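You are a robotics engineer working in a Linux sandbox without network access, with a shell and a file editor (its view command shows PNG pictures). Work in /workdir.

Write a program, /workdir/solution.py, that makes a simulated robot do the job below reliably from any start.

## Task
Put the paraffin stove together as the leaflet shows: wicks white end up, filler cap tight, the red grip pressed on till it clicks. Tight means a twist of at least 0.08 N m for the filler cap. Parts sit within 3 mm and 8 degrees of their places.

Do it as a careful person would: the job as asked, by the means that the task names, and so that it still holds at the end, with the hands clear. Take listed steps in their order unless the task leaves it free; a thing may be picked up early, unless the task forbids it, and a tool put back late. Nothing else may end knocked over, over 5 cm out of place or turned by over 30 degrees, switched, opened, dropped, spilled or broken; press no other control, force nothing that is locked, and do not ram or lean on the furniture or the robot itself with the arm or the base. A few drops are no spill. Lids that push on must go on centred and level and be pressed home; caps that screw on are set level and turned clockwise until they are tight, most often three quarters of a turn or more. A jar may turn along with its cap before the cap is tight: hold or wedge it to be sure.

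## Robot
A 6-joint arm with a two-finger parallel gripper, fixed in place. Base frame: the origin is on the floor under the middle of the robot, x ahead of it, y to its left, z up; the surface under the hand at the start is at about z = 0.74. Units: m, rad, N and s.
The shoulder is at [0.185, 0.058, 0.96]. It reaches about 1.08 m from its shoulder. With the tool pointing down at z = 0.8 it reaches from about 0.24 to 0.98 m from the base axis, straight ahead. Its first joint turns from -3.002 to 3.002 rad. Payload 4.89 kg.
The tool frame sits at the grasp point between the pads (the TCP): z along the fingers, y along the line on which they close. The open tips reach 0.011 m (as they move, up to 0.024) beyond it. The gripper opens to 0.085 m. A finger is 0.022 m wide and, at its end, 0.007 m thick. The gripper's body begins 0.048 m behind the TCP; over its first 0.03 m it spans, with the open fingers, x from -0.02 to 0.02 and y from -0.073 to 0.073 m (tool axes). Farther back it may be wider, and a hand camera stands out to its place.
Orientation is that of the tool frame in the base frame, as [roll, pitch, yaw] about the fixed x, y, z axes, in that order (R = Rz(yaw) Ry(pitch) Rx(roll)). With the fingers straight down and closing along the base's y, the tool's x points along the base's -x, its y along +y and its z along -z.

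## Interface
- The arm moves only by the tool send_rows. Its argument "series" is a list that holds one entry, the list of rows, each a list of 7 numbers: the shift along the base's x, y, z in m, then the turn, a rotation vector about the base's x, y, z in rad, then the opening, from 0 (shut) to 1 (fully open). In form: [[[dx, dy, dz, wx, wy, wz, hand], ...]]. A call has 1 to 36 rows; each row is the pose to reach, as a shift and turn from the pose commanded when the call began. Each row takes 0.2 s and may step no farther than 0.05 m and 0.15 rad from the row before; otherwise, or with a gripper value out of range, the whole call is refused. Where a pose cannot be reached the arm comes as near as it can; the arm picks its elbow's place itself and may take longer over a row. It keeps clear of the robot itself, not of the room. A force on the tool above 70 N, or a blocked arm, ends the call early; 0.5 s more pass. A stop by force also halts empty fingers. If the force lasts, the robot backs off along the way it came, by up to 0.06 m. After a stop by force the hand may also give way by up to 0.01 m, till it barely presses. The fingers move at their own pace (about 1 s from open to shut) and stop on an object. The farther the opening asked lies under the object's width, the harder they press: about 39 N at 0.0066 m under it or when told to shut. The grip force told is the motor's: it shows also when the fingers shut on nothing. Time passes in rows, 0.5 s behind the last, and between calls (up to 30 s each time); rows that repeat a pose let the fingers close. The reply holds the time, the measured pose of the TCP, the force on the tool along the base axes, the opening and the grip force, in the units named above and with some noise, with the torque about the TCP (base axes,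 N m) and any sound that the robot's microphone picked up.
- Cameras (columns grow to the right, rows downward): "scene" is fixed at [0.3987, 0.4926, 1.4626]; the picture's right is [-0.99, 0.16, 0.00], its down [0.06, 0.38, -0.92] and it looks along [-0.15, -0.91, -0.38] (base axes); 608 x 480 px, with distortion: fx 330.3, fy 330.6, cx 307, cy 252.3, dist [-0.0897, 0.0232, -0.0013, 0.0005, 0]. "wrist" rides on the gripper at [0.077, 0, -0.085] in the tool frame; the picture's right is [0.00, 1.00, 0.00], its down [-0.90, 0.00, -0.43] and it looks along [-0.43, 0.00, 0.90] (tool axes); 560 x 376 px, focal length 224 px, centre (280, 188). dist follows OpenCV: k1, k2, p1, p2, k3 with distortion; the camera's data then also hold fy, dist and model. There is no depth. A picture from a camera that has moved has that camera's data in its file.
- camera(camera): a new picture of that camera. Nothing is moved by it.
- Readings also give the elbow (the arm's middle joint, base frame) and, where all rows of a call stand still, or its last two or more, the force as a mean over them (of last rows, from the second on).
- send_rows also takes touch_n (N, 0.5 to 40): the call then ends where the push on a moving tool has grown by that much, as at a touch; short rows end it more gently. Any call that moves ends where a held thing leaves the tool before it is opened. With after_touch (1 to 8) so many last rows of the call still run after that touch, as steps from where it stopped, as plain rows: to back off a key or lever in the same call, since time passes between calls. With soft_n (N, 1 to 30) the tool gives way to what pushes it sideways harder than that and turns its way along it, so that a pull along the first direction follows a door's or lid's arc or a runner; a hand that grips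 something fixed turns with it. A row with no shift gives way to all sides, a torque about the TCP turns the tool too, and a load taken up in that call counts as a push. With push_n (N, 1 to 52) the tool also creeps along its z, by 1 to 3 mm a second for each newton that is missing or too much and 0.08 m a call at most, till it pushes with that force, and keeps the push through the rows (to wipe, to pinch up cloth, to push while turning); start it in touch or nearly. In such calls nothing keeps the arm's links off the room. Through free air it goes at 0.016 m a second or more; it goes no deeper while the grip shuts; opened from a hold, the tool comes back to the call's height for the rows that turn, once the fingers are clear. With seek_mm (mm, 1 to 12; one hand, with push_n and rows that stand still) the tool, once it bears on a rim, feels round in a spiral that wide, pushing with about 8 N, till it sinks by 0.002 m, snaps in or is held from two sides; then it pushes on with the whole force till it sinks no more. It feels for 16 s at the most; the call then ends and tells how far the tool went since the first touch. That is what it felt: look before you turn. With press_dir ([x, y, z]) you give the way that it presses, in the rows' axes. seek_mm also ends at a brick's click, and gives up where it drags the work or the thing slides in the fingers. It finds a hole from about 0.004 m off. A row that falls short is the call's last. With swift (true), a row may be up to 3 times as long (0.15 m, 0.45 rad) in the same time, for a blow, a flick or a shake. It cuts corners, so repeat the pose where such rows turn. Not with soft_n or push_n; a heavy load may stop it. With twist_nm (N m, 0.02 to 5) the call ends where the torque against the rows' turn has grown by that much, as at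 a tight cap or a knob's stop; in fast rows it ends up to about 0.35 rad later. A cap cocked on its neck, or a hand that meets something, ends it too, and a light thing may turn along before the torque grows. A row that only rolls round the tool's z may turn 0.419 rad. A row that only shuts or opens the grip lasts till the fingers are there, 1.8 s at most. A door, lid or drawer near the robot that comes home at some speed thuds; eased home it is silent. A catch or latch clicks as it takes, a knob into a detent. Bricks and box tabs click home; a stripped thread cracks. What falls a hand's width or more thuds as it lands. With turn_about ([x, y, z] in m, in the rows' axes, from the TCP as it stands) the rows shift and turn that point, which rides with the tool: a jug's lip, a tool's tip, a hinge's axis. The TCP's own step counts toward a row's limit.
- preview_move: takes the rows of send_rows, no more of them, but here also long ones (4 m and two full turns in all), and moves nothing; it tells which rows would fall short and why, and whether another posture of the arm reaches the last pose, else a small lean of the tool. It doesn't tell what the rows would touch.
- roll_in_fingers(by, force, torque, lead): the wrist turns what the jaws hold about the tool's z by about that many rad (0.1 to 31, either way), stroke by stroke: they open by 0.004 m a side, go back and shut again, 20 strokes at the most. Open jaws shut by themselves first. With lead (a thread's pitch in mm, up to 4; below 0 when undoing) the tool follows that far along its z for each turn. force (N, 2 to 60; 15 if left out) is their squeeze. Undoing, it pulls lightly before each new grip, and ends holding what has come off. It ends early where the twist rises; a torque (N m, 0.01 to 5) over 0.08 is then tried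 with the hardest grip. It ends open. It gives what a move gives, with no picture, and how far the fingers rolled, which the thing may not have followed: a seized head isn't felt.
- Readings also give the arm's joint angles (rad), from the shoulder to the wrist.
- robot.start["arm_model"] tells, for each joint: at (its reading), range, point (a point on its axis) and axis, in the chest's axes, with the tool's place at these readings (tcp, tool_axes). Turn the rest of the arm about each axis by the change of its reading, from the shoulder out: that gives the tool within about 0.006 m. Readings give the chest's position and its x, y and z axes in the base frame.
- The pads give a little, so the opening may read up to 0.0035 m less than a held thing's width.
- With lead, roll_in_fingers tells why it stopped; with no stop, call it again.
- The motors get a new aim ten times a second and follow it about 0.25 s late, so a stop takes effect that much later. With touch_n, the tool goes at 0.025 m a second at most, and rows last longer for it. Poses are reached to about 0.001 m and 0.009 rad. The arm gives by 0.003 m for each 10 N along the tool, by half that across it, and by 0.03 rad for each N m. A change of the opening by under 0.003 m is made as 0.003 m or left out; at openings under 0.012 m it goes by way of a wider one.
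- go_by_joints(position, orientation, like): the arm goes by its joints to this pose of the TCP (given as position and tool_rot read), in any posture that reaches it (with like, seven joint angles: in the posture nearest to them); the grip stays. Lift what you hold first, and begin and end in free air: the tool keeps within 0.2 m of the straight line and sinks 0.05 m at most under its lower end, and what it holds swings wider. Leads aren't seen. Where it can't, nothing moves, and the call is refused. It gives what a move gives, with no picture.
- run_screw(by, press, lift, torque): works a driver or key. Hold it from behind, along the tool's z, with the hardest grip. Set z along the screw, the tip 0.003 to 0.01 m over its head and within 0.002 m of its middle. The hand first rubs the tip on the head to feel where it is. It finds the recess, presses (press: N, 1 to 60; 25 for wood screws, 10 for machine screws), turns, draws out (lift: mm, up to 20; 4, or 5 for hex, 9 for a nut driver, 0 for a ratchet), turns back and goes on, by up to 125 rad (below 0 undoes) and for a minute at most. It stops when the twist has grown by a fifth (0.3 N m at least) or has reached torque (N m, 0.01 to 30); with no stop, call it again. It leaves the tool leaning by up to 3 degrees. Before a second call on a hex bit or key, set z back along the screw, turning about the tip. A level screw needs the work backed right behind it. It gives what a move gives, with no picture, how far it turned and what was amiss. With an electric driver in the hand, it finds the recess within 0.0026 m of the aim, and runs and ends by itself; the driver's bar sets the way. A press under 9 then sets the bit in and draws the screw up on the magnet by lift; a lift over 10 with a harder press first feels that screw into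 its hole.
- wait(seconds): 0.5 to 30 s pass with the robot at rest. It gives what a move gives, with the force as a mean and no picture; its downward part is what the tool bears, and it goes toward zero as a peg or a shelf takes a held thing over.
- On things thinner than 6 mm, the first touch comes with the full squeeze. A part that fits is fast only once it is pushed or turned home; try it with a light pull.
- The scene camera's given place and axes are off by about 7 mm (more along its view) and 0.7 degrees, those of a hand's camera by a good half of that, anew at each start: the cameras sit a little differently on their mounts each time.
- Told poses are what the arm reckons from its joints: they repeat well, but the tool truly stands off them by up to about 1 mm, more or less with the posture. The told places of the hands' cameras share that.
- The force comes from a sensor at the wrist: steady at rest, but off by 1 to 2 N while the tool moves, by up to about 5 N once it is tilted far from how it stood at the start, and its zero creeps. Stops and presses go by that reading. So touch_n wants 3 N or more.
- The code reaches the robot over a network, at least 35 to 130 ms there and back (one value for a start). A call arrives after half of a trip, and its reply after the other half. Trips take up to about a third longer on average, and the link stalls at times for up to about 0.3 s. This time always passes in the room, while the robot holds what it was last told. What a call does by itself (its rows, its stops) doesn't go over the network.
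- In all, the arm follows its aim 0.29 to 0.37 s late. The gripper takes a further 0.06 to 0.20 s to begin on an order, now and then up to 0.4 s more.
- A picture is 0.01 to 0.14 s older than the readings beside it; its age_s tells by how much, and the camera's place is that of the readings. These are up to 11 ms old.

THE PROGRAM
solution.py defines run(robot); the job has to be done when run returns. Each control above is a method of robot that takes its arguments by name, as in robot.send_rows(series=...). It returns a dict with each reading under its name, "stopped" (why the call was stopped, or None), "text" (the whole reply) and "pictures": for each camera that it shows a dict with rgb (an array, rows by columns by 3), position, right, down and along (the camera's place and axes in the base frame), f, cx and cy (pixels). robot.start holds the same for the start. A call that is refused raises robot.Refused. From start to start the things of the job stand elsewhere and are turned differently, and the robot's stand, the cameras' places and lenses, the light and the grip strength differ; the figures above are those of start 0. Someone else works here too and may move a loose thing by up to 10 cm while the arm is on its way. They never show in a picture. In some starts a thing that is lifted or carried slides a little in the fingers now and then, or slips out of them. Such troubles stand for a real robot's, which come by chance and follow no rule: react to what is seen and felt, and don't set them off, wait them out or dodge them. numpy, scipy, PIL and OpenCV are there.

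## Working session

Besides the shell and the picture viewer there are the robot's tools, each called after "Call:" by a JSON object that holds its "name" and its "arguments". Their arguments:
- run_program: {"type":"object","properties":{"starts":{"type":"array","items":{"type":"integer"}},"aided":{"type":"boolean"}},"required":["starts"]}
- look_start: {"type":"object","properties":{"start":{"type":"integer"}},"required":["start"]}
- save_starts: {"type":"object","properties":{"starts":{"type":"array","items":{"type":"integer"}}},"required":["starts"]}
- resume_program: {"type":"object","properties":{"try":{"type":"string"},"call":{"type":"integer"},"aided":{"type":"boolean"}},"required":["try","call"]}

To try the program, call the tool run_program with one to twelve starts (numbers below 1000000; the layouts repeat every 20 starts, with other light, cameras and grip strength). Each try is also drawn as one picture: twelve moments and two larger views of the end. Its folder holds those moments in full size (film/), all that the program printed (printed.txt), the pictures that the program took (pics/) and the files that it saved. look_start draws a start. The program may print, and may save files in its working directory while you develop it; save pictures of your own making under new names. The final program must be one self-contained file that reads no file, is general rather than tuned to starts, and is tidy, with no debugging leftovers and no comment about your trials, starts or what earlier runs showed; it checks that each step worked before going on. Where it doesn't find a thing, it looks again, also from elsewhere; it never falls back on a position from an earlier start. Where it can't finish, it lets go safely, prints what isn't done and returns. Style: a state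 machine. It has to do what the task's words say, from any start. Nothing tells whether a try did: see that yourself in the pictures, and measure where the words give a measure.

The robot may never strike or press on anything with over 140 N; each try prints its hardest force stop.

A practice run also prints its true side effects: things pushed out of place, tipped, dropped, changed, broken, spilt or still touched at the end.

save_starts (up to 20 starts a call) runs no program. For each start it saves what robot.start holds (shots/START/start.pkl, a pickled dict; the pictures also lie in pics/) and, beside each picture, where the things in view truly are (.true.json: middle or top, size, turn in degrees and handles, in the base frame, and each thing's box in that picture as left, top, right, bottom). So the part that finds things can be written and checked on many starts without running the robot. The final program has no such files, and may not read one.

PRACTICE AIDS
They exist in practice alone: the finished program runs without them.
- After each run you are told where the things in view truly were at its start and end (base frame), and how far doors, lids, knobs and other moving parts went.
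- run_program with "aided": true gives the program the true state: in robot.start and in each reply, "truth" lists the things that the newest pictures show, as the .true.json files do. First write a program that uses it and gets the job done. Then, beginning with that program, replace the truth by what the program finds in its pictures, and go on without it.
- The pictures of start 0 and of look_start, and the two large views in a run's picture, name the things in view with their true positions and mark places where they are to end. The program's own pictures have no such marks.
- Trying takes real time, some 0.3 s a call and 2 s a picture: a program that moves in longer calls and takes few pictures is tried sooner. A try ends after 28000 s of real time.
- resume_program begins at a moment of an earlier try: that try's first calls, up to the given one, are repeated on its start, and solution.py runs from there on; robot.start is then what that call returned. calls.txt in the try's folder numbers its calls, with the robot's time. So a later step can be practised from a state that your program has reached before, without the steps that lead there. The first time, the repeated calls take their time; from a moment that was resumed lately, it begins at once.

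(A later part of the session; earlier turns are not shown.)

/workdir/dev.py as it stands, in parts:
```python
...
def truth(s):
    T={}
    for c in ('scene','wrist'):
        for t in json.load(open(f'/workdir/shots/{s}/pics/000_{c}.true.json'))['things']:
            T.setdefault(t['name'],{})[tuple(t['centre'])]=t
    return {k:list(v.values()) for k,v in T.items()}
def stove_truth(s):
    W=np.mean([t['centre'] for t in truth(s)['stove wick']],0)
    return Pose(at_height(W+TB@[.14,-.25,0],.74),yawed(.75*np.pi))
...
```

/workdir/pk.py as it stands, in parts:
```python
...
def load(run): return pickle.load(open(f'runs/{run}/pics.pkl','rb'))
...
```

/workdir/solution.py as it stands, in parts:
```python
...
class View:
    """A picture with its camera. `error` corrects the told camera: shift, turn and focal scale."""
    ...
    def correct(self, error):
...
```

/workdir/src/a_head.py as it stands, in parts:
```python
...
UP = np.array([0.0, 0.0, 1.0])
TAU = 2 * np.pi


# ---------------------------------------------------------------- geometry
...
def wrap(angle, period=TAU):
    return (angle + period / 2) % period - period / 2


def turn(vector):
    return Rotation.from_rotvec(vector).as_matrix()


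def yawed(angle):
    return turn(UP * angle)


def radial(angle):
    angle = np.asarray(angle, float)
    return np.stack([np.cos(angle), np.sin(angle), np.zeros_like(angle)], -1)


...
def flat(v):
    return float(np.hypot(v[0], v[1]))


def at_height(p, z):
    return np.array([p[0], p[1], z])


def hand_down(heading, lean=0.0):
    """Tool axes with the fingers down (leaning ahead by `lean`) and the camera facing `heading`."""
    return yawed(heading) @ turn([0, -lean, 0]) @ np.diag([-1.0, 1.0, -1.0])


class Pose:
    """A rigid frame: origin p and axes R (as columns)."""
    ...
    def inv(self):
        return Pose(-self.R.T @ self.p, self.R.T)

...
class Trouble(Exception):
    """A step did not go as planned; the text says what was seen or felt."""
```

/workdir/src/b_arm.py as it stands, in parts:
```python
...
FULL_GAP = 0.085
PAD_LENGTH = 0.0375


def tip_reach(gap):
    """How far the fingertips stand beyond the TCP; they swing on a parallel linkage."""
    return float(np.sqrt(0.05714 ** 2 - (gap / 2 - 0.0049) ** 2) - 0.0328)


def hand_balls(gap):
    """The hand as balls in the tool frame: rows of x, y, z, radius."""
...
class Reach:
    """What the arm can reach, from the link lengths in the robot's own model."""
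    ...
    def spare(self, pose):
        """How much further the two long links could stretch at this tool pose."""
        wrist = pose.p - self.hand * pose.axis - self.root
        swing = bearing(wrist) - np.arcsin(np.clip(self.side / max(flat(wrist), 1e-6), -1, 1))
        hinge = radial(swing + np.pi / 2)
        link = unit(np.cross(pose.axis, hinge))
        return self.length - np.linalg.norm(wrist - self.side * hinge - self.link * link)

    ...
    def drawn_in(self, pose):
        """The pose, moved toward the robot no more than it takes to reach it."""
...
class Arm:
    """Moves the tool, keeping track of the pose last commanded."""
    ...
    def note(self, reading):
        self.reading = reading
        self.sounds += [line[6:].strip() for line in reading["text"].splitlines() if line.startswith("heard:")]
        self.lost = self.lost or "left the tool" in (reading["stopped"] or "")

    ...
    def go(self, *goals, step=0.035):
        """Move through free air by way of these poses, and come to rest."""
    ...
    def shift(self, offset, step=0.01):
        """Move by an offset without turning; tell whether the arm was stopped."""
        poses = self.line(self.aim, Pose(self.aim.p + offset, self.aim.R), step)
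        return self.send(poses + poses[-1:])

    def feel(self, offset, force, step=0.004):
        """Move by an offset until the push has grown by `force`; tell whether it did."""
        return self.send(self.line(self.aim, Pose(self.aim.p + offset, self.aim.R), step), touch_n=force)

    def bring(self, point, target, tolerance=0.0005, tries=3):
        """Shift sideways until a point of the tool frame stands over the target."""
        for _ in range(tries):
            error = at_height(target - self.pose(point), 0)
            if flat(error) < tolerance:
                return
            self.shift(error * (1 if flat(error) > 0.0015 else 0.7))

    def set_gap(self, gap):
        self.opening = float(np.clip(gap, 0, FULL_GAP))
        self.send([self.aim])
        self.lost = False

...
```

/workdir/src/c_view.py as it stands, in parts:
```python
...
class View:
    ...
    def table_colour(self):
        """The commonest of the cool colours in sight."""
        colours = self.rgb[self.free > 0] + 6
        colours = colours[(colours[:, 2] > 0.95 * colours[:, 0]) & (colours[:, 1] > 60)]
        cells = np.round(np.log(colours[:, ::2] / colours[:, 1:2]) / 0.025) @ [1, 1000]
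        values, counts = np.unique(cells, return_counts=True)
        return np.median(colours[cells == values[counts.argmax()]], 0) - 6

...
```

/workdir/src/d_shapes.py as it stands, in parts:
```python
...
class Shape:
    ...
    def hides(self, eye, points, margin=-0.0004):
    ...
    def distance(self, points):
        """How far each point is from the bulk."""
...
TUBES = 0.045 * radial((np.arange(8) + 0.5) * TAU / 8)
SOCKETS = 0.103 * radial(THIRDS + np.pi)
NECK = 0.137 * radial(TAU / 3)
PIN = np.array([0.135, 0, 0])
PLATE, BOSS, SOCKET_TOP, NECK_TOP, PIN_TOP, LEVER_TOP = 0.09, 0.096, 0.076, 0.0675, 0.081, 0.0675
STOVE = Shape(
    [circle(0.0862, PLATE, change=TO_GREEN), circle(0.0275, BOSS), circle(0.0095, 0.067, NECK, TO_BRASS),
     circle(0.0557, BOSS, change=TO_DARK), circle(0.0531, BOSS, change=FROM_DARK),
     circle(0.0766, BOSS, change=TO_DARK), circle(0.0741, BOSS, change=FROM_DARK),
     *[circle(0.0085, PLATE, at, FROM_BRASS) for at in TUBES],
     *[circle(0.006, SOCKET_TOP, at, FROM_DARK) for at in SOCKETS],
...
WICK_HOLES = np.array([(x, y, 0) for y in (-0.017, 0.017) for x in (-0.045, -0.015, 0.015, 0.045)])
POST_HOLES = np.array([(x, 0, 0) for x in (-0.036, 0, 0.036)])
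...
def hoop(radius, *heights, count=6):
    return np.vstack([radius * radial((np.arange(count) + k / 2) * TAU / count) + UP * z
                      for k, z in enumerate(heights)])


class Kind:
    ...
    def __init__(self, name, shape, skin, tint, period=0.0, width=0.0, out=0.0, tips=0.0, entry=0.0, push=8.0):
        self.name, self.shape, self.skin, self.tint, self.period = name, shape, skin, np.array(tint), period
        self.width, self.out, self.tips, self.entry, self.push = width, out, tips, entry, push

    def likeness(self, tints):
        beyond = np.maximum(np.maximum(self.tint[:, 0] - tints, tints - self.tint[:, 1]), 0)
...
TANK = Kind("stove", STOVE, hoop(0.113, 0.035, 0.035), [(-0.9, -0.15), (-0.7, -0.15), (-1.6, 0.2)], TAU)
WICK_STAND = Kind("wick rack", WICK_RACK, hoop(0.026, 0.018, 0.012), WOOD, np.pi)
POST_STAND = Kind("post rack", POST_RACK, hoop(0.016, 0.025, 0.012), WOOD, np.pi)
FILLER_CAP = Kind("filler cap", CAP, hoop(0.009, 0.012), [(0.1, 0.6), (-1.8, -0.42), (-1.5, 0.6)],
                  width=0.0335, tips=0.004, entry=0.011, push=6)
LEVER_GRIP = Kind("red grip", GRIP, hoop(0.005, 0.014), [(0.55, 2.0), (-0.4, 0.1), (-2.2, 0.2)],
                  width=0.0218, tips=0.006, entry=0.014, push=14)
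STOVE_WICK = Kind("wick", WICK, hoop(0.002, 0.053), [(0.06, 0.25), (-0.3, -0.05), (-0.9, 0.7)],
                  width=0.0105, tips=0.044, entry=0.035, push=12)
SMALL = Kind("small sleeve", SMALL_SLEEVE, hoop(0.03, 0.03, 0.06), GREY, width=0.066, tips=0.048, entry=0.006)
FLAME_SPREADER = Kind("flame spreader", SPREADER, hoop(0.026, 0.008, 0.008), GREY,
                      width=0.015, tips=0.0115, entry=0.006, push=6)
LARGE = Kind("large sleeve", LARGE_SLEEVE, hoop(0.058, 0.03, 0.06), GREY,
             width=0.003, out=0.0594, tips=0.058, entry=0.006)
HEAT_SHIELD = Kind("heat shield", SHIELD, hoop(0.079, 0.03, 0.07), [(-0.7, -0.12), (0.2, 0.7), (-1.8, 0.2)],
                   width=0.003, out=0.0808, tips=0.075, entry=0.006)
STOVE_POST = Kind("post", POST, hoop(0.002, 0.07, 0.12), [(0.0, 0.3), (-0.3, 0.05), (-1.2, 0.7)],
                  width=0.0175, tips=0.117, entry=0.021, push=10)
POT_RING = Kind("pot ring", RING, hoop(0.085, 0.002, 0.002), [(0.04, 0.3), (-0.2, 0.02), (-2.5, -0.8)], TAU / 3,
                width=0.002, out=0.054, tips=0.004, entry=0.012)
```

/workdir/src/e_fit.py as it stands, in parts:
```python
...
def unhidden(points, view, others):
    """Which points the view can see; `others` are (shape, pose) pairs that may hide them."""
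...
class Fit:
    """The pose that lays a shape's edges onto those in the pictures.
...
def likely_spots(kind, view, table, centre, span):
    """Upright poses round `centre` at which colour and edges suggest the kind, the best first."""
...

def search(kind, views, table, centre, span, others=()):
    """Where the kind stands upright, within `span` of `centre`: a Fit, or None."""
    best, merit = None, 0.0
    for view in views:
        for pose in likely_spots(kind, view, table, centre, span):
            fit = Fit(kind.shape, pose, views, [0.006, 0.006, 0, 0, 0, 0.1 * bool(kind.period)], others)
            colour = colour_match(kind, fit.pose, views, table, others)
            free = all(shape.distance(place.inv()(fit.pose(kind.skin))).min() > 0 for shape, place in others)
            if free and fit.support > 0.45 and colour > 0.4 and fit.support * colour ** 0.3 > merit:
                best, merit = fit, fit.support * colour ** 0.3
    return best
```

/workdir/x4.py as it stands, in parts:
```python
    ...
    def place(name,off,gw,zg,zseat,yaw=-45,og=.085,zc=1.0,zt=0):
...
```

```bash
cd /workdir; ls runs/005_start1 runs/005_start1/pics | head -30; grep -n -i -B3 -A22 "roll" runs/005_start1/printed.txt | cut -c1-330 | head -90; df -h /workdir | tail -1; cat runs/007_start4/pics/$(ls runs/007_start4/pics | grep json | tail -1)
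```

```text
runs/005_start1:
calls.txt
film
film.png
pics
pics.pkl
printed.txt
solution.py

runs/005_start1/pics:
000_scene.json
000_scene.png
000_wrist.json
000_wrist.png
006_wrist.json
006_wrist.png
010_wrist.json
010_wrist.png
014_wrist.json
014_wrist.png
019_wrist.json
019_wrist.png
030_wrist.json
030_wrist.png
032_wrist.json
032_wrist.png
034_wrist.json
034_wrist.png
037_wrist.json
037_wrist.png
2- settle t 6.0 [ 0.7068 -0.0216  0.9293] err [-1.3 -0.8 -0.7] [-1.  1. -1.] F [0.0, 0.9, -0.4] M [-0.13, 0.01, 0.01] gap 0.085 0.1 []
3- settle t 7.2 [ 0.7072 -0.0202  0.9303] err [ 0.  -0.1  0.3] [-3. -0. -1.] F [0.4, 0.6, -0.6] M [-0.08, 0.05, 0.0] gap 0.085 0.1 []
4- settle t 8.3 [ 0.7073 -0.0203  0.9303] err [ 0.  -0.2  0.3] [ 7. -1. -1.] F [0.5, 0.7, -0.8] M [-0.1, 0.07, 0.02] gap 0.085 0.1 []
5:roll t 13.9 [ 0.707  -0.0201  0.9299] err [-0.1  0.2 -0.1] [-1.  7.  6.] F [-0.2, 0.7, -0.1] M [-0.09, -0.02, 0.0] gap 0.085 0.1 ['mean force: [-0.24, 0.76, -0.29]']
6:roll t 22.7 [ 0.7068 -0.0201  0.9301] err [-0.2  0.3  0.1] [-2. -6.  2.] F [-0.4, 0.6, -0.5] M [-0.08, -0.06, 0.01] gap 0.085 0.0 ['mean force: [-0.13, 0.6, -0.46]']
7-shut t 29.1 [ 0.7074 -0.0202  0.9301] err [ 0.1 -0.2  0.1] [ 7. -1.  2.] F [-0.1, 1.0, 0.3] M [-0.15, -0.01, 0.02] gap 0.0 28.7 ['mean force: [-0.18, 0.84, 0.24]']
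8-low t 30.2 [ 0.7072 -0.0198  0.8746] err [ 0.3  0.2 -0.4] [ 6. -2. -0.] F [-0.1, 0.3, 0.5] M [-0.04, -0.02, 0.01] gap 0.0 28.5 []
9-STOP stopped in row 10: the force on the tool changed by as much as was asked; the commanded pose now lies on the row's line, as far along as the tool got
10-touch boss t 33.0 [ 0.7072 -0.0201  0.8599] err [0. 0. 0.] [0. 0. 0.] F [0.3, 0.3, 1.1] M [-0.08, 0.02, 0.02] gap 0.0 29.0 ["stopped in row 10: the force on the tool changed by as much as was asked; the commanded pose now lies on the row's line, as far along as the tool got"]
11-w t 34.1 [ 0.7072 -0.0201  0.8599] err [0. 0. 0.] [0. 0. 0.] F [-0.1, 0.5, 0.5] M [-0.08, -0.02, 0.02] gap 0.0 29.2 ['mean force: [0.14, 0.45, 0.68]']
12-cap hover t 38.3 [0.5207 0.0006 0.8202] err [0.3 0.1 0.2] [-0.  0.  2.] F [0.0, 0.5, 0.1] M [-0.06, -0.01, 0.02] gap 0.0601 0.1 []
13- settle t 39.5 [0.5206 0.0006 0.8195] err [ 0.3  0.2 -0.5] [-0.  0.  2.] F [0.0, 0.5, 0.4] M [-0.07, -0.01, 0.0] gap 0.0601 0.1 []
14- settle t 40.6 [0.5198 0.0002 0.8206] err [-0.6  0.5  0.6] [-0.  0. -0.] F [-0.1, 0.3, 0.6] M [-0.05, -0.01, 0.02] gap 0.0601 0.2 []
15- settle t 41.8 [0.5211 0.     0.8196] err [ 0.2 -0.6 -0.4] [ 0. -0.  2.] F [-0.2, 0.4, -0.2] M [-0.06, -0.03, 0.01] gap 0.0601 0.1 []
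16-cap low t 43.0 [ 0.5204 -0.0001  0.7658] err [-0.4 -0.1  0. ] [ 0. -0.  2.] F [0.2, 0.4, 0.3] M [-0.07, 0.02, 0.02] gap 0.0601 0.0 []
17-cap grip t 44.6 [0.5205 0.0001 0.766 ] err [-0.2 -0.1  0.2] [ 0. -0. -0.] F [0.3, 0.6, 0.5] M [-0.09, -0.04, 0.0] gap 0.0335 36.0 ['mean force: [0.41, 0.27, 0.67]']
18-lift t 46.3 [0.5203 0.     0.8998] err [-0.4  0.  -0.2] [ 0. -0. -0.] F [0.2, 0.2, -1.2] M [-0.01, 0.03, 0.02] gap 0.0335 35.9 []
19-neck t 49.9 [ 0.776  -0.1397  0.8446] err [-0.4 -0.8 -0.4] [ 0. -0. -0.] F [0.9, 0.9, -0.1] M [-0.14, 0.13, 0.02] gap 0.0335 35.9 []
20- settle t 51.0 [ 0.7754 -0.139   0.8453] err [-0.3  0.1  0.3] [ 0. -0. -0.] F [0.5, 0.7, -0.2] M [-0.1, 0.07, 0.02] gap 0.0335 35.9 []
21- settle t 52.2 [ 0.7764 -0.1383  0.8451] err [ 0.9 -0.1  0.1] [ 0. -0. -0.] F [0.3, 0.6, -0.1] M [-0.08, 0.05, 0.02] gap 0.0335 35.8 []
22- settle t 53.4 [ 0.7756 -0.1388  0.8454] err [-0.   0.1  0.4] [ 0. -0. -0.] F [-0.1, 0.5, -0.7] M [-0.07, 0.0, 0.02] gap 0.0335 35.8 []
23-STOP stopped in row 11: the force on the tool changed by as much as was asked; the commanded pose now lies on the row's line, as far along as the tool got
24-cap touch t 56.3 [ 0.7758 -0.1389  0.8262] err [0. 0. 0.] [0. 0. 0.] F [0.4, 0.5, -0.1] M [-0.05, 0.03, 0.02] gap 0.0335 35.9 ["stopped in row 11: the force on the tool changed by as much as was asked; the commanded pose now lies on the row's line, as far along as the tool got"]
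25:roll t 88.5 [ 0.7734 -0.1392  0.8238] err [0. 0. 0.] [0. 0. 0.] F [0.4, 1.0, -0.2] M [-0.14, 0.05, 0.0] gap 0.0503 0.1 ['mean force: [0.18, 0.86, -0.46]', 'fingers rolled: 7.994', 'strokes: 4']
26:roll t 116.7 [ 0.7734 -0.1392  0.8228] err [0. 0. 0.] [0. 0. 0.] F [0.4, 0.7, 0.4] M [-0.1, 0.07, 0.01] gap 0.0503 0.1 ['mean force: [0.45, 0.56, 0.1]', 'fingers rolled: 3.578', 'strokes: 3', 'stopped: the twist at the wrist rose to the torque asked for']
27- settle t 126.1 [ 0.5886 -0.2421  0.8301] err [-0.3 -0.6  0.1] [-3. -0. -0.] F [0.5, 0.5, -0.2] M [-0.07, 0.08, 0.02] gap 0.0503 0.1 []
28- settle t 127.2 [ 0.589  -0.2406  0.8302] err [1.1 0.2 0.2] [ 6. -2.  9.] F [0.0, 0.5, -0.2] M [-0.1, -0.01, 0.01] gap 0.0503 0.1 []
29- settle t 128.4 [ 0.5879 -0.2424  0.8301] err [-1.  -0.3  0.1] [-3. -0. -0.] F [0.0, 0.3, -0.2] M [-0.04, 0.0, 0.0] gap 0.0503 0.0 []
30-grip grip t 131.2 [ 0.5877 -0.2422  0.7698] err [-1.   0.  -0.2] [-3. -0. -0.] F [0.0, 0.4, 0.6] M [-0.05, 0.01, 0.01] gap 0.0218 35.6 ['mean force: [0.01, 0.27, 0.74]']
31- settle t 137.2 [ 0.5728 -0.0199  0.8579] err [ 0.3  0.1 -0.1] [-3. -0. -0.] F [-0.8, 0.5, 0.2] M [-0.07, -0.12, 0.02] gap 0.0218 35.8 []
32- settle t 138.4 [ 0.5723 -0.0204  0.8577] err [-0.5  0.1 -0.3] [ 7.  8. -0.] F [-0.9, 0.1, -0.1] M [-0.01, -0.14, 0.0] gap 0.0218 36.0 []
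33- settle t 139.5 [ 0.573  -0.0199  0.8579] err [ 0.4 -0.1 -0.1] [-3. -0. -0.] F [-0.3, 0.6, -0.2] M [-0.09, -0.06, 0.0] gap 0.0218 35.5 []
34-STOP stopped in row 7: the force on the tool changed by as much as was asked; the commanded pose now lies on the row's line, as far along as the tool got
35-grip touch t 141.6 [ 0.573  -0.0197  0.8504] err [0. 0. 0.] [0. 0. 0.] F [-0.3, 0.7, 0.6] M [-0.06, -0.04, -0.01] gap 0.0218 35.4 ["stopped in row 7: the force on the tool changed by as much as was asked; the commanded pose now lies on the row's line, as far along as the tool got"]
36-press t 143.0 [ 0.5728 -0.0197  0.8503] err [-0.1  0.1  0.9] [0. 0. 0.] F [-0.3, 0.8, 3.2] M [-0.02, 0.01, -0.01] gap 0.0218 35.6 ['mean force: [-0.22, 0.86, 2.85]']
37-press t 144.4 [ 0.5723 -0.0199  0.8494] err [-0.6  0.3  1. ] [1. 1. 0.] F [-1.3, 1.6, 3.3] M [0.02, 0.09, -0.01] gap 0.0218 35.7 ['mean force: [-1.2, 1.5, 4.16]']
38-press t 145.7 [ 0.5722 -0.0201  0.849 ] err [-0.8  0.3  1.6] [5. 1. 0.] F [-0.6, 3.9, 4.8] M [0.11, 0.05, 0.0] gap 0.0218 36.3 ['mean force: [-0.84, 3.62, 4.9]']
39-press t 147.1 [ 0.5723 -0.02    0.849 ] err [-0.7  0.3  2.6] [ 5.  2. -0.] F [-2.7, 4.3, 6.1] M [0.13, 0.07, 0.0] gap 0.0218 35.9 ['mean force: [-2.67, 4.28, 6.11]']
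40-press t 148.4 [ 0.5723 -0.02    0.8489] err [-0.7  0.3  3.5] [ 5.  2. -0.] F [-3.0, 4.9, 8.6] M [0.14, 0.1, 0.0] gap 0.0218 36.1 ['mean force: [-2.96, 4.86, 8.57]']
41-press t 149.8 [ 0.5727 -0.02    0.8447] err [-0.4  0.   0.3] [3. 3. 0.] F [-1.6, 2.8, 1.6] M [0.0, 0.1, 0.0] gap 0.0218 36.1 ['mean force: [-1.79, 3.08, 1.51]']
42-press t 151.1 [ 0.5726 -0.0202  0.8438] err [-0.6 -0.1  0.4] [ 1.  1. -0.] F [-0.1, 0.4, -0.2] M [-0.01, 0.04, 0.0] gap 0.0218 35.9 ['mean force: [0.09, 0.48, -0.06]']
43-press t 152.4 [ 0.5723 -0.0202  0.8427] err [-0.8  0.1  0.3] [ 1.  1. -0.] F [-0.1, 0.5, 0.2] M [-0.05, 0.01, 0.01] gap 0.0218 35.6 ['mean force: [-0.21, 0.43, 0.28]']
44-press t 153.8 [ 0.572  -0.0204  0.8411] err [-1.1  0.2 -0.3] [ 3. -4.  0.] F [-0.1, 3.2, 1.2] M [0.0, 0.09, 0.02] gap 0.0218 36.0 ['mean force: [-1.03, 2.58, 1.35]']
45-press t 155.1 [ 0.5723 -0.0202  0.8406] err [-0.8  0.1  0.2] [ 1. -2. -1.] F [-2.9, 1.8, 1.4] M [-0.01, 0.16, 0.03] gap 0.0218 35.4 ['mean force: [-2.68, 2.02, 1.35]']
46-press t 156.5 [ 0.5723 -0.0202  0.8399] err [-0.8  0.2  0.5] [ 4. -4. -2.] F [-3.3, 4.3, 1.8] M [0.03, 0.06, 0.03] gap 0.0218 36.1 ['mean force: [-2.98, 4.12, 1.77]']
47-press t 157.8 [ 0.5725 -0.0201  0.839 ] err [-0.6  0.1  0.6] [ 1. -2. -2.] F [-3.4, 1.8, 2.3] M [-0.01, 0.11, 0.02] gap 0.0218 35.4 ['mean force: [-3.26, 2.61, 2.25]']
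48-press t 159.2 [ 0.5725 -0.0201  0.839 ] err [-0.6  0.1  1.6] [-1. -4. -2.] F [-3.9, 3.1, 5.6] M [-0.06, 0.11, 0.01] gap 0.0218 36.0 ['mean force: [-3.85, 2.71, 5.49]']
/dev/vda        252G  1.7G   80G   2% /
{"position": [0.5005, -0.318, 0.9603], "right": [0.7058, 0.7084, -0.0043], "down": [0.6401, -0.6353, 0.4319], "along": [0.3032, -0.3077, -0.9019], "f": 224.2, "cx": 280.0, "cy": 188.0, "age_s": 0.019}
```

```bash
cd /workdir; python3 - <<'EOF'
s=open('src/e_fit.py').read()
a=s.index('def search(')
s=s[:a]+'''def on_table(kind, pose, views, table, others):
    """Whether bare table shows round a thing that stands at this pose."""
    points = pose(hoop(kind.shape.radius + 0.012, 0, count=24))
    others = [*others, (kind.shape, pose)]
    tints = np.concatenate([view.tints(points, table)[unhidden(points, view, others)] for view in views])
    return (abs(tints[:, :2]).max(1) < 0.06).sum() > 0.25 * len(tints)


def search(kind, views, table, centre, span, others=(), height_slack=0.0):
    """Where the kind stands upright, within `span` of `centre`: a Fit, or None."""
    best, merit = None, 0.0
    slack = [0.006, 0.006, height_slack, 0, 0, 0.1 * bool(kind.period)]
    for view in views:
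        for pose in likely_spots(kind, view, table, centre, span):
            fit = Fit(kind.shape, pose, views, slack, others)
            colour = colour_match(kind, fit.pose, views, table, others)
            free = all(shape.distance(place.inv()(fit.pose(kind.skin))).min() > 0 for shape, place in others)
            if (free and fit.support > 0.45 and colour > 0.4 and fit.support * colour ** 0.3 > merit
                    and on_table(kind, fit.pose, views, table, others)):
                best, merit = fit, fit.support * colour ** 0.3
    return best


def green_spots(view, height):
    """The places at this height that look most like the stove's green tank, the best first."""
    steps = np.arange(-1.2, 1.2, 0.01)
    grid = np.stack([*np.meshgrid(steps, steps), np.full((len(steps),) * 2, height)], -1)
    red, green, blue = np.moveaxis(view.colour(grid), -1, 0)
    mask = ((green > 1.25 * red + 2) & (green > 1.1 * blue + 2)).astype(np.float32)
    score = (cv2.blur(mask, (25, 25)) - cv2.blur(mask, (45, 45))) * (np.linalg.norm(grid[..., :2], axis=2) < 1.2)
    spots = []
    while len(spots) < 3 and score.max() > 0.03:
        spots.append(grid[np.unravel_index(score.argmax(), score.shape)])
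        score[np.linalg.norm(grid - spots[-1], axis=2) < 0.25] = 0
    return spots
'''
open('src/e_fit.py','w').write(s)
EOF
cat > src/f_bench.py <<'EOF'


# ---------------------------------------------------------------- what stands where, and how to take it

class Part:
    """One part of the stove: where it belongs (in the stove's frame) and where it was last seen."""

    def __init__(self, kind, seat, stand=None, hole=None):
        self.kind, self.seat, self.stand, self.hole = kind, Pose(seat), stand, hole
        self.pose = None
        self.seated = False
        self.setbacks = 0


class Bench:
    """The stove, the racks and the parts, the parts in the leaflet's order."""

    def __init__(self):
        self.stove = None
        self.racks = {}
        self.parts = [
            Part(FILLER_CAP, NECK + UP * 0.056), Part(LEVER_GRIP, PIN + UP * LEVER_TOP),
            *[Part(STOVE_WICK, tube + UP * 0.055, WICK_STAND, hole) for tube, hole in zip(TUBES, WICK_HOLES)],
            Part(SMALL, UP * PLATE), Part(FLAME_SPREADER, UP * 0.159), Part(LARGE, UP * PLATE),
            Part(HEAT_SHIELD, UP * PLATE),
            *[Part(STOVE_POST, socket + UP * 0.055, POST_STAND, hole) for socket, hole in zip(SOCKETS, POST_HOLES)],
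            Part(POT_RING, UP * 0.194)]

    @property
    def level(self):
        return self.stove.p[2]

    def seat(self, part):
        return self.stove @ part.seat

    def things(self, but=None):
        """Everything known to stand about, as (shape, pose) pairs."""
        things = [(STOVE, self.stove)] if self.stove else []
        things += [(kind.shape, pose) for kind, pose in self.racks.items()]
        return things + [(p.kind.shape, p.pose) for p in self.parts if p.pose and p is not but]

    def set_rack(self, kind, pose):
        self.racks[kind] = pose
        for part in self.parts:
            if part.stand is kind and part.pose is None:
                part.pose = Pose(pose(part.hole))

    def room(self, tool, gap, but=None, lifts=(0, 0.015, 0.03, 0.05, 0.08)):
        """The least distance between the hand and any thing, as the hand comes down to this pose."""
        balls = hand_balls(gap)
        centres = np.vstack([tool(balls[:, :3]) + UP * lift for lift in lifts])
        radii = np.tile(balls[:, 3], len(lifts))
        return min((shape.distance(pose.inv()(centres)) - radii).min() for shape, pose in self.things(but)
                   if shape is STOVE or flat(pose.p - tool.p) < shape.radius + 0.2)

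    def skyline(self, a, b, width, but=None):
        """The top of the highest thing within `width` of the way from a to b."""
        way = np.linspace(a[:2], b[:2], 2 + int(flat(b - a) / 0.01))
        top = -np.inf
        for shape, pose in self.things(but):
            x, y, radius, _, _, z = shape.drums.T
            tops = pose(np.stack([x, y, z], 1))
            near = np.linalg.norm(tops[:, None, :2] - way, axis=2).min(1) < width + radius
            top = max(top, (tops[:, 2] + radius * np.sin(pose.tilt))[near].max(initial=top))
        return top


class Planner:
    """Chooses how to take a part so that the hand has room and the arm reaches, both there and at the seat."""

    LEANS = (0.0, 0.12, 0.24, 0.36, 0.5)

    def __init__(self, bench, reach):
        self.bench, self.reach = bench, reach

    @staticmethod
    def grasp(kind, lean, style):
        """The tool's pose in the part's frame, with the camera facing along the part's x."""
        axes = hand_down(np.pi * (style < 0) if kind.period else 0, lean)
        pinch = kind.out * (np.array([1.0, 0, 0]) if kind.period else np.array([0, style, 0]))
        pinch = pinch + UP * (kind.tips + 0.009 * np.cos(lean) + 0.011 * np.sin(lean))
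        return Pose(pinch - axes[:, 2] * (tip_reach(kind.width) - 0.009), axes)

    @staticmethod
    def spins(kind, pose):
        """The poses that look the same as this one."""
        return [pose @ Pose([0, 0, 0], yawed(a)) for a in np.arange(0, TAU - 0.01, kind.period or TAU / 24)]

    def cost(self, tool, gap, part, rise):
        heading = abs(self.reach.heading(tool) - self.reach.azimuth(tool.p))
        if heading > 2.3 or self.reach.spare(tool) < 0.008:
            return np.inf
        short = max(0.008 - self.reach.spare(Pose(tool.p + UP * rise, tool.R)), 0)
        room = self.bench.room(tool, gap, part)
        return 0.3 * heading ** 2 + 60 * short + 200 * max(0.01 - room, 0) + 1000 * max(0.002 - room, 0)

    def placing(self, part, grasp):
        """The cheapest of the seat's equal poses for a part held this way, and its cost."""
        options = []
        for seat in self.spins(part.kind, self.bench.seat(part)):
            tool = seat @ grasp
            cost = self.cost(tool, part.kind.width + EASE, part, self.bench.skyline(seat.p, seat.p, 0.03, part)
                             + 0.02 - seat.p[2])
            if cost < np.inf and not part.kind.out:
                eye, mouth = tool(CAMERA) + UP * (part.kind.entry + 0.008), seat([[0, 0, part.kind.entry + 0.008]])
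                cost += 0.6 * any(shape.hides(pose.inv()(eye), pose.inv()(mouth))[0]
                                  for shape, pose in self.bench.things(part))
            options.append((cost, seat))
        return min(options, key=lambda option: option[0])

    def picking(self, part):
        """The tool's pose in the part's frame for the cheapest way to take it and to seat it."""
        kind, best, chosen = part.kind, np.inf, None
        for lean in self.LEANS[:1] if kind is FILLER_CAP else self.LEANS:
            for style in (-1, 1) if kind.out else (1,):
                if 4 * lean < best:
                    grasp = self.grasp(kind, lean, style)
                    base = 4 * lean + self.placing(part, grasp)[0]
                    for pose in self.spins(kind, part.pose):
                        cost = base + self.cost(pose @ grasp, kind.width + kind.play, part, 0.05)
                        if cost < best:
                            best, chosen = cost, part.pose.inv() @ pose @ grasp
        if best > 12:
            raise Trouble(f"there is no way to get at the {kind.name}")
        return chosen
EOF
cat > src/g_job.py <<'EOF'


# ---------------------------------------------------------------- the job

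class Job:
    """The state machine: each state is a method that does one step and returns the next state."""

    LOOSE = (HEAT_SHIELD, LARGE, SMALL, POT_RING, FLAME_SPREADER, FILLER_CAP, LEVER_GRIP)

    def __init__(self, robot):
        self.robot = robot
        self.arm = Arm(robot)
        self.bench = Bench()
        self.planner = Planner(self.bench, self.arm.reach)
        self.error = np.zeros(6)
        self.table = None
        self.views = []
        self.part = self.grasp = self.hold = self.target = None

    def run(self):
        state = self.find_stove
        while state:
            try:
                state = state()
            except (Trouble, self.robot.Refused) as trouble:
                print(f"{state.__name__}: {trouble}")
                state = self.recover

    # ---- helpers

    def look(self):
        picture = self.robot.camera(camera="wrist")["pictures"]["wrist"]
        return View(picture, self.error, self.arm.pose, self.arm.gap)

    def travel(self, goal):
        """Go up, across and down to a pose, with the hand and what it holds clear of all that stands about."""
        start, held = self.arm.aim, self.part if self.hold else None
        floor = self.bench.level + 0.1 if self.bench.stove else TABLE + 0.28
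        height = max(floor + 0.05, self.bench.skyline(start.p, goal.p, 0.06, held) + 0.05,
                     self.bench.skyline(start.p, goal.p, 0.14, held) - 0.02)
        if held:
            feet = start @ self.hold, goal @ self.hold
            top = self.bench.skyline(feet[0].p, feet[1].p, held.kind.shape.radius + 0.03, held)
            height = max(height, max(top, floor) + 0.025 + start.p[2] - feet[0].p[2])
        corners = [Pose(at_height(pose.p, height), pose.R) for pose in (start, goal) if pose.p[2] < height - 0.002]
        self.arm.go(*corners, goal)

    def look_from(self, ahead, left, height=0.33, spin=0.0):
        """A picture from above a place given from the stove's middle, as seen from its lever."""
        stove = self.bench.stove
        self.travel(self.arm.reach.drawn_in(Pose(stove([-ahead, -left, height]), hand_down(stove.yaw + np.pi + spin))))
        return self.look()

    def search(self, kind, views, centre=None, span=0.7, but=None):
        centre = at_height(self.bench.stove.p if centre is None else centre, self.bench.level)
        return search(kind, views, self.table, centre, span, self.bench.things(but))

    def confirm(self, part, pose, view, slack):
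        """The part's fit near a pose, or None if the picture doesn't show it there."""
        others = self.bench.things(part)
        fit = Fit(part.kind.shape, pose, [view], slack, others)
        colour = colour_match(part.kind, fit.pose, [view], self.table, others)
        return fit if fit.support > 0.4 and colour > 0.3 else None

    # ---- getting one's bearings

    def find_stove(self):
        arm, scene = self.arm, View(self.robot.camera(camera="scene")["pictures"]["scene"])
        sweep = [arm.reach.root + 0.6 * radial(arm.reach.azimuth(arm.aim.p) + a) for a in (0, 0.7, -0.7, 1.4, -1.4)]
        arm.opening = 0.0
        for spot in green_spots(scene, TABLE + 0.045) + sweep:
            azimuth = arm.reach.azimuth(spot)
            above = at_height(spot - 0.06 * radial(azimuth), TABLE + 0.33)
            self.travel(arm.reach.drawn_in(Pose(above, hand_down(azimuth))))
            view = self.look()
            self.table = view.table_colour()
            fit = search(TANK, [view], self.table, at_height(arm.aim.p, TABLE), 0.45, height_slack=0.01)
            if fit:
                self.bench.stove, self.views = Pose(at_height(fit.pose.p, TABLE), fit.pose.R), [view]
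                return self.calibrate
        raise Trouble("the stove is nowhere to be seen")

    def calibrate(self):
        """Learn how the camera sits on the hand, from the stove as seen from several sides and as felt."""
        arm, bench = self.arm, self.bench
        rolls = [self.look_from(0, 0, 0.19, spin) for spin in (-1.9, 1.9, 0)]
        arm.go(Pose(bench.stove([0, 0, BOSS + 0.042]), arm.aim.R))
        if not arm.feel(-UP * 0.035, 3, 0.002):
            raise Trouble("the stove's boss wasn't felt")
        bench.stove.p[2] = arm.pose.p[2] - tip_reach(0) - BOSS
        self.views += [self.look_from(-0.08, 0.33), self.look_from(-0.08, -0.35)]
        fit = Fit(STOVE, bench.stove, self.views + rolls, [0.01, 0.01, 0, 0, 0, 0.03],
                  play=[0.005] * 3 + [0.008] * 3, spans=(12, 10, 8, 6, 4, 3, 2, 1.5, 1.5))
        if fit.support < 0.6:
            raise Trouble("the pictures of the stove don't agree")
        bench.stove, self.error = fit.pose, self.error + fit.change
        for view in self.views:
            view.correct(self.error)
        return self.survey

    def survey(self):
        for kind in (WICK_STAND, POST_STAND):
            fit = self.search(kind, self.views)
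            if fit:
                self.bench.set_rack(kind, fit.pose)
        for kind in self.LOOSE:
            fit = self.search(kind, self.views)
            next(part for part in self.bench.parts if part.kind is kind).pose = fit and fit.pose
        return self.choose

    def choose(self):
        self.part = next((part for part in self.bench.parts if not part.seated), None)
        if self.part is None:
            return self.finish
        return self.approach if self.part.pose else self.find_part

    def find_part(self):
        part = self.part
        kind = part.stand or part.kind
        for ahead, left in ((-0.17, -0.15), (-0.17, 0.2), (-0.1, -0.45), (0.1, -0.35), (0.1, 0.3), (0.1, 0)):
            self.arm.opening = 0.0
            fit = self.search(kind, [self.look_from(ahead, left)], but=part)
            if fit:
                if part.stand:
                    self.bench.set_rack(kind, fit.pose)
                else:
                    part.pose = fit.pose
                return self.approach
        raise Trouble(f"the {part.kind.name} is nowhere to be seen")

    # ---- taking a part

    def approach(self):
        part, arm, kind = self.part, self.arm, self.part.kind
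        self.grasp = self.planner.picking(part)
        pick = part.pose @ self.grasp
        arm.opening = kind.width + kind.play
        self.travel(Pose(pick.p + UP * (kind.shape.height - kind.tips + 0.025), pick.R))
        view = self.look()
        slack = [0.001, 0.001, 0, 0, 0, 0] if part.stand else [0.003, 0.003, 0, 0, 0, 0.03 * bool(kind.period)]
        fit = self.confirm(part, part.pose, view, slack)
        if fit:
            part.pose = fit.pose
            return self.take
        fit = None if part.stand else self.search(kind, [view], part.pose.p, 0.15, part)
        part.pose = fit and fit.pose
        raise Trouble(f"the {kind.name} is not where it was")

    def take(self):
        part, arm, kind = self.part, self.arm, self.part.kind
        pick = part.pose @ self.grasp
        arm.go(Pose(pick.p + UP * (kind.shape.height - kind.tips + 0.008), pick.R))
        arm.bring(np.zeros(3), pick.p, 0.001)
        if arm.feel(UP * (pick.p[2] - arm.aim.p[2]), 5):
            raise Trouble(f"the fingers met something on the way down to the {kind.name}")
        arm.set_gap(0)
        if abs(arm.gap - kind.width) > 0.003:
            raise Trouble(f"the fingers shut to {arm.gap:.4f} m, which is not the {kind.name}")
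        self.hold = arm.pose.inv() @ part.pose
        self.hold.p[1] = self.grasp.inv().p[1]
        return self.carry

    def carry(self):
        part, arm, kind = self.part, self.arm, self.part.kind
        if arm.shift(UP * (0.04 if part.stand else 0.015), 0.008):
            raise Trouble(f"the {kind.name} didn't come up freely")
        seat = self.bench.seat(part)
        self.spin = seat.inv() @ self.planner.placing(part, self.hold.inv())[1]
        goal = seat @ self.spin @ self.hold.inv()
        top = self.bench.skyline(seat.p, seat.p, kind.shape.radius + 0.02, part)
        self.travel(Pose(goal.p + UP * (top + 0.022 - seat.p[2]), goal.R))
        return self.aim

    # ---- seating it

    def sight(self):
        """See how the part lies in the fingers and where its seat is, and set the one over the other."""
        part, arm, bench, kind = self.part, self.arm, self.bench, self.part.kind
        view, tool = self.look(), arm.pose
        if arm.lost or arm.gap < kind.width - 0.003:
            raise Trouble(f"the {kind.name} has left the fingers")
        pinch = tool @ Pose([0, 0, tip_reach(kind.width) - 0.009])
        fit = Fit(kind.shape, tool @ self.hold, [view], [0.001, 0.0004, 0.002, 0.008, 0.02, 0.008],
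                  bench.things(part), pinch)
        if fit.support > 0.4:
            self.hold = tool.inv() @ fit.pose
        others = bench.things(part)[1:] + [(kind.shape, tool @ self.hold)]
        stove = Fit(STOVE, bench.stove, [view], [0.0007, 0.0007, 0, 0, 0, 0.002], others, spans=(3, 2, 1.5))
        self.target = (stove.pose if stove.support > 0.4 else bench.stove) @ part.seat @ self.spin
        held = tool @ self.hold
        spin = np.cross(held.axis, UP) + UP * wrap(self.target.yaw - held.yaw) * bool(kind.period)
        if np.linalg.norm(spin) > 0.02:
            axes = turn(spin) @ arm.aim.R
            arm.go(Pose(at_height(self.target.p, held.p[2]) - axes @ self.hold.p, axes))
        arm.bring(self.hold.p, self.target.p)

    def above_seat(self):
        return self.arm.pose(self.hold.p)[2] - self.target.p[2]

    def aim(self):
        kind = self.part.kind
        self.sight()
        drop = self.above_seat() - kind.entry - 0.007
        if drop > 0.025:
            if self.arm.feel(-UP * drop, 5):
                raise Trouble(f"the {kind.name} met something on its way down")
            self.sight()
        return self.insert

    def insert(self):
        arm, kind = self.arm, self.part.kind
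        arm.sounds.clear()
        arm.feel(-UP * (self.above_seat() + 0.006), kind.push, 0.003)
        if self.above_seat() > max(0.003, 0.5 * kind.entry):
            raise Trouble(f"the {kind.name} stopped {self.above_seat():.4f} m above its seat")
        return self.tighten if kind is FILLER_CAP else self.release

    def tighten(self):
        arm = self.arm
        for _ in range(4):
            arm.note(self.robot.roll_in_fingers(by=8, force=30, torque=0.15, lead=2))
            arm.aim, arm.opening = arm.pose, arm.gap
            if "rose to the torque" in arm.reading["text"]:
                return self.release
        raise Trouble("the filler cap doesn't get tight")

    def release(self):
        part, arm, kind = self.part, self.arm, self.part.kind
        if arm.opening == 0:
            arm.set_gap(kind.width + EASE)
        self.hold, part.pose = None, self.target
        arm.shift(UP * (kind.shape.height - kind.tips + 0.02), 0.008)
        return self.press if kind is LEVER_GRIP else self.check

    def press(self):
        arm, part = self.arm, self.part
        top = part.pose([0, 0, part.kind.shape.height])
        arm.opening = 0.0
        self.arm.go(Pose(top + UP * (tip_reach(0) + 0.018), hand_down(arm.reach.heading(arm.aim))))
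        arm.set_gap(0)
        for force in (25, 40):
            if not arm.sounds:
                arm.feel(-UP * 0.04, force, 0.002)
        arm.shift(UP * 0.03)
        if not arm.sounds:
            raise Trouble("the red grip didn't click")
        return self.check

    def check(self):
        part = self.part
        fit = self.confirm(part, part.pose, self.look(), [0.001, 0.001, 0.002, 0.01, 0.01, 0.01])
        part.seated = True
        return self.choose

    # ---- setbacks and the end

    def recover(self):
        arm, part = self.arm, self.part
        if part is None or self.hold or part.setbacks > 2:
            return None
        part.setbacks += 1
        arm.set_gap(part.kind.width + part.kind.play)
        arm.shift(UP * 0.03)
        return self.choose

    def finish(self):
        self.look_from(-0.03, 0, 0.31)
        return None


def run(robot):
    Job(robot).run()
EOF
python3 - <<'EOF'
s=open('/workdir/src/a_head.py').read()
s=s.replace("TAU = 2 * np.pi\n","TAU = 2 * np.pi\nTABLE = 0.74\n")
open('/workdir/src/a_head.py','w').write(s)
s=open('/workdir/src/b_arm.py').read()
s=s.replace("PAD_LENGTH = 0.0375\n","EASE = 0.008  # how much wider than a part the fingers open to let it go\nCAMERA = np.array([0.077, 0, -0.085])\n")
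open('/workdir/src/b_arm.py','w').write(s)
s=open('/workdir/src/d_shapes.py').read()
s=s.replace("        self.width, self.out, self.tips, self.entry, self.push = width, out, tips, entry, push\n","        self.width, self.out, self.tips, self.entry, self.push = width, out, tips, entry, push\n        self.play = 0.012 if 0.005 < width < 0.012 else 0.016\n")
open('/workdir/src/d_shapes.py','w').write(s)
EOF
cat > trace.py <<'EOF'


# ---- development trace
import pickle as _pk
_LOG=[];_N=[0]
def _pp(p): return None if p is None else (p.p.copy(),p.R.copy())
def _mm(v): return '['+' '.join('%.1f'%(1000*x) for x in v)+']'
def _say(*a):
    open('trace.txt','a').write(' '.join(map(str,a))+'\n')
_look0=Job.look
def _look(self):
    v=_look0(self);v.n=_N[0];_N[0]+=1
    b=self.bench
    _LOG.append(dict(n=v.n,state=self._st,tool=_pp(v.tool),gap=v.gap,error=self.error.copy(),table=self.table,hold=_pp(self.hold),part=b.parts.index(self.part) if self.part else None,
        stove=_pp(b.stove),racks={k.name:_pp(p) for k,p in b.racks.items()},poses=[_pp(p.pose) for p in b.parts],t=self.arm.reading['time_s'],
        picture={k:x for k,x in v.picture.items() if k!='rgb'}))
    _pk.dump(_LOG,open('log.pkl','wb'))
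    _say('   pic',v.n);return v
Job.look=_look
_fit0=Fit.__init__;_Q=[0]
def _fit(self,shape,pose,views,*a,**k):
    _fit0(self,shape,pose,views,*a,**k)
    if not _Q[0]:
        nm=[n for n,x in globals().items() if x is shape][0]
        _say('     fit',nm,'sup %.2f'%self.support,self.count,_mm((self.state*self.scale)[:6]),_mm(self.change) if self.change.any() else '')
Fit.__init__=_fit
_search0=search
def search(kind,*a,**k):
    _Q[0]+=1
    try: f=_search0(kind,*a,**k)
    finally: _Q[0]-=1
    _say('     search',kind.name,f and ('sup %.2f'%f.support,_mm(f.pose.p),'%.0f'%np.degrees(f.pose.yaw)));return f
_cm0=colour_match
def colour_match(*a,**k):
    c=_cm0(*a,**k)
    if not _Q[0]: _say('     colour %.2f'%c)
    return c
_note0=Arm.note
def _note(self,r):
    _note0(self,r)
    ex=[l for l in r['text'].splitlines() if l.split(':')[0].strip() not in ('time_s','position','tool_rot','contact_force','moment','finger_gap','grasp_force','joint angles','elbow','chest position','chest axes','mean force')]
    _say('      t%.1f'%r['time_s'],_mm(self.pose.p),'F',np.round(self.force,1).tolist(),'gap %.1f'%(1000*r['finger_gap']),' | '.join(e[:110] for e in ex).replace('the force on the tool changed by as much as was asked; the commanded pose now lies on the row','TOUCH'))
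Arm.note=_note
def _wrap(name):
    f=getattr(Job,name)
    def g(self,*a):
        self._st=name;p=self.part
        _say('%s %s'%(name,'' if p is None else '%s#%d'%(p.kind.name,self.bench.parts.index(p))))
        try: r=f(self,*a)
        except Exception as e:
            _say('  !!',repr(e));raise
        if self.hold and self.target and name in('aim','insert'): _say('   above seat %.1f'%(1000*self.above_seat()),'off',_mm((self.arm.pose(self.hold.p)-self.target.p)[:2]),'tilt %.3f'%(self.arm.pose@self.hold).tilt)
        return r
    g.__name__=name;setattr(Job,name,g)
for _n in ('find_stove calibrate survey find_part approach take carry aim insert tighten release press check recover finish inspect put_back search_seat').split():
    if hasattr(Job,_n): _wrap(_n)
EOF
cat > build.sh <<'EOF'
#!/bin/bash
cd /workdir
cat src/[a-z]_*.py > solution.py
if [ "$1" != final ]; then cat trace.py $2 >> solution.py; fi
python3 -m py_compile solution.py && wc -l solution.py
EOF
chmod +x build.sh; ./build.sh
cat > t10.py <<'EOF'
exec(open('dev.py').read())
NAMES={SMALL:'small pierced sleeve',LARGE:'large pierced sleeve',HEAT_SHIELD:'heat shield',FLAME_SPREADER:'flame spreader',POT_RING:'pot ring'}
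for s in range(20):
    st=pickle.load(open(f'shots/{s}/start.pkl','rb'));R=Reach(st);T=truth(s);b=Bench();b.stove=stove_truth(s);pl=Planner(b,R)
    b.set_rack(WICK_STAND,Pose(b.stove([.14,-.25,0]),yawed(np.pi/4)));b.set_rack(POST_STAND,Pose(b.stove([.055,-.41,0]),yawed(.75*np.pi)))
    for p in b.parts:
        if p.kind in NAMES: p.pose=Pose(at_height(T[NAMES[p.kind]][0]['centre'],.74),yawed(np.radians(T[NAMES[p.kind]][0]['yaw']+150)))
    b.parts[0].pose=Pose(b.stove([.19,0,0]));b.parts[1].pose=Pose(b.stove([.18,.13,0]))
    out=[];t=time.time()
    for i,p in enumerate(b.parts):
        try:
            g=pl.picking(p);c,seat=pl.placing(p,g);pk=p.pose@g;pc=seat@g
            hd=lambda t:np.degrees(R.heading(t)-R.azimuth(t.p))
            if i not in (1,3,4,5,6,7,8,9): out.append('%s %.0f/%.0f L%.0f r%.0f/%.0f'%(p.kind.name[:3],hd(pk),hd(pc),np.degrees(np.pi-pk.tilt),1000*b.room(pk,p.kind.width+p.kind.play,p),1000*b.room(pc,p.kind.width+EASE,p)))
        except Trouble as e: out.append(str(e))
        p.pose=b.seat(p)
    print(s,' | '.join(out),'%.0fs'%(time.time()-t))
EOF
python3 t10.py
```

```text
1202 solution.py
0 fil 1/-5 L0 r22/9 | wic 40/3 L0 r7/3 | sma -7/1 L0 r70/28 | fla -5/1 L0 r28/12 | lar 4/-4 L0 r33/3 | hea -3/-6 L0 r87/7 | pos -2/1 L0 r11/11 | pos -3/-67 L0 r11/11 | pos -5/69 L0 r88/11 | pot -8/1 L0 r80/19 5s
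1 fil -7/-1 L0 r22/9 | wic 45/7 L0 r7/3 | sma 7/5 L0 r50/28 | fla 2/5 L0 r63/12 | lar 3/0 L0 r17/3 | hea -4/-2 L0 r60/8 | pos 2/5 L0 r11/11 | pos 0/-63 L0 r11/11 | pos -1/74 L0 r88/11 | pot 19/6 L0 r60/19 6s
2 fil -5/6 L0 r22/9 | wic 36/-2 L0 r7/3 | sma 5/-3 L0 r55/28 | fla -3/-3 L0 r43/12 | lar 1/2 L0 r383/3 | hea -1/5 L0 r93/8 | pos -5/-3 L0 r11/11 | pos -6/-72 L0 r11/11 | pos 7/65 L0 r88/11 | pot -16/-4 L0 r81/19 5s
3 fil -1/-1 L0 r22/9 | wic 28/-11 L0 r7/3 | sma 3/3 L0 r51/27 | fla 7/3 L0 r81/12 | lar -2/-2 L0 r45/3 | hea 3/-5 L0 r179/8 | pos -10/-10 L0 r11/11 | pos -12/-80 L0 r11/11 | pos 1/55 L0 r88/11 | pot -38/-13 L0 r79/19 5s
4 fil 3/3 L0 r22/9 | wic 29/-7 L0 r7/3 | sma 5/7 L0 r44/27 | fla 7/7 L0 r152/12 | lar -4/-3 L0 r100/3 | hea 5/-1 L0 r162/8 | pos -10/-7 L0 r11/11 | pos -12/-77 L0 r11/11 | pos 1/60 L0 r88/11 | pot -27/-9 L0 r105/19 6s
5 fil 6/-3 L0 r22/9 | wic 48/6 L0 r7/3 | sma -3/4 L0 r46/28 | fla 7/4 L0 r54/12 | lar 6/0 L21 r13/4 | hea 76/-1 L0 r70/7 | pos -9/4 L21 r12/9 | pos 5/-62 L0 r11/11 | pos 4/71 L0 r88/11 | pot -28/5 L0 r93/19 6s
6 fil 2/-1 L0 r22/9 | wic 32/-9 L0 r7/3 | sma 0/5 L0 r45/27 | fla -2/5 L0 r66/12 | lar -0/-6 L0 r361/3 | hea -1/-1 L0 r31/8 | pos -21/-9 L14 r14/10 | pos -8/-78 L0 r11/11 | pos 6/56 L0 r88/11 | pot -22/-11 L0 r52/19 6s
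7 fil 1/-5 L0 r22/9 | wic 42/3 L0 r7/3 | sma -2/1 L0 r47/28 | fla -6/1 L0 r43/12 | lar 1/6 L0 r350/3 | hea -57/7 L7 r152/8 | pos 0/1 L0 r11/11 | pos -1/-67 L0 r11/11 | pos -3/69 L0 r88/11 | pot -15/1 L0 r80/19 5s
8 fil 1/-6 L0 r22/9 | wic 43/2 L0 r7/3 | sma 7/1 L0 r81/28 | fla -2/1 L0 r101/12 | lar 2/-4 L21 r54/4 | hea -8/7 L0 r150/8 | pos -13/1 L7 r15/11 | pos 1/-66 L0 r11/11 | pos -1/68 L0 r88/11 | pot -24/1 L0 r76/19 5s
9 fil 2/-5 L0 r22/9 | wic 40/3 L0 r7/3 | sma -6/1 L0 r40/28 | fla -5/1 L0 r109/12 | lar 5/-4 L0 r28/3 | hea 1/-6 L0 r42/8 | pos -2/1 L0 r11/11 | pos -3/-67 L0 r11/11 | pos -5/69 L0 r88/11 | pot -11/1 L0 r68/19 5s
10 fil 5/2 L0 r22/9 | wic 32/-6 L0 r7/3 | sma 7/7 L0 r40/27 | fla 0/7 L0 r106/12 | lar 1/2 L0 r69/3 | hea 4/-1 L0 r173/8 | pos -8/-7 L0 r11/11 | pos -9/-76 L0 r11/11 | pos 4/60 L0 r88/11 | pot 1/49 L0 r135/19 5s
11 fil 0/-1 L0 r22/9 | wic 30/-10 L0 r7/3 | sma -6/4 L0 r33/27 | fla 1/4 L0 r85/12 | lar -5/-1 L0 r285/3 | hea -14/-5 L0 r199/8 | pos -8/-10 L0 r11/11 | pos -10/-79 L0 r11/11 | pos 4/56 L0 r88/11 | pot -15/-12 L0 r75/19 5s
12 fil 2/-16 L0 r22/9 | wic 32/-9 L0 r7/3 | sma -5/5 L0 r70/27 | fla -4/5 L0 r79/12 | lar 1/-6 L0 r346/3 | hea -4/-1 L0 r33/8 | pos -21/-9 L14 r14/10 | pos -8/-78 L0 r11/11 | pos 6/56 L0 r88/11 | pot -37/-11 L0 r96/19 5s
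13 fil 1/-6 L0 r22/9 | wic 43/2 L0 r7/3 | sma -6/1 L0 r30/28 | fla -4/1 L0 r85/12 | lar 2/5 L0 r364/3 | hea 15/-5 L0 r37/8 | pos -13/1 L7 r15/11 | pos 1/-66 L0 r11/11 | pos -1/68 L0 r88/11 | pot -28/1 L0 r85/19 5s
14 fil 7/-2 L0 r22/9 | wic 46/7 L0 r7/3 | sma 1/5 L0 r35/28 | fla -0/5 L0 r109/12 | lar -41/-5 L7 r77/3 | hea 1/-1 L0 r65/8 | pos 3/4 L0 r11/11 | pos 2/-62 L0 r11/11 | pos 1/73 L0 r88/11 | pot 16/5 L0 r86/19 5s
15 fil 5/2 L0 r22/9 | wic 32/-6 L0 r7/3 | sma 7/7 L0 r41/27 | fla -6/7 L0 r64/12 | lar -3/2 L0 r56/3 | hea -2/-1 L0 r194/8 | pos -8/-7 L0 r11/11 | pos -9/-76 L0 r11/11 | pos 4/60 L0 r88/11 | pot -22/-8 L0 r69/19 5s
16 fil 6/2 L0 r22/9 | wic 34/-6 L0 r7/3 | sma -4/-7 L0 r35/28 | fla -4/-7 L0 r46/12 | lar -0/-2 L0 r135/3 | hea 1/-1 L0 r197/7 | pos -6/-6 L0 r11/11 | pos -7/-75 L0 r11/11 | pos 6/60 L0 r88/11 | pot 21/-8 L0 r50/19 5s
17 fil -7/-1 L0 r22/9 | wic 45/7 L0 r7/3 | sma -2/5 L0 r50/28 | fla -1/5 L0 r122/12 | lar -50/-5 L0 r77/3 | hea -1/-2 L0 r65/8 | pos 2/5 L0 r11/11 | pos 0/-63 L0 r11/11 | pos -1/74 L0 r88/11 | pot 13/6 L0 r80/19 5s
18 fil -4/6 L0 r22/9 | wic 39/-2 L0 r7/3 | sma -5/-3 L0 r25/28 | fla -3/-3 L0 r41/12 | lar -1/-7 L0 r102/3 | hea -49/3 L0 r197/8 | pos -16/-2 L7 r15/11 | pos -2/-70 L0 r11/11 | pos -4/64 L0 r88/11 | pot 21/-3 L0 r71/19 5s
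19 fil 7/-2 L0 r22/9 | wic 46/7 L0 r7/3 | sma 5/5 L0 r31/28 | fla -6/5 L0 r82/12 | lar -5/0 L0 r72/3 | hea 47/-1 L0 r102/8 | pos 3/4 L0 r11/11 | pos 2/-62 L0 r11/11 | pos 1/73 L0 r88/11 | pot -13/5 L0 r73/19 4s
```

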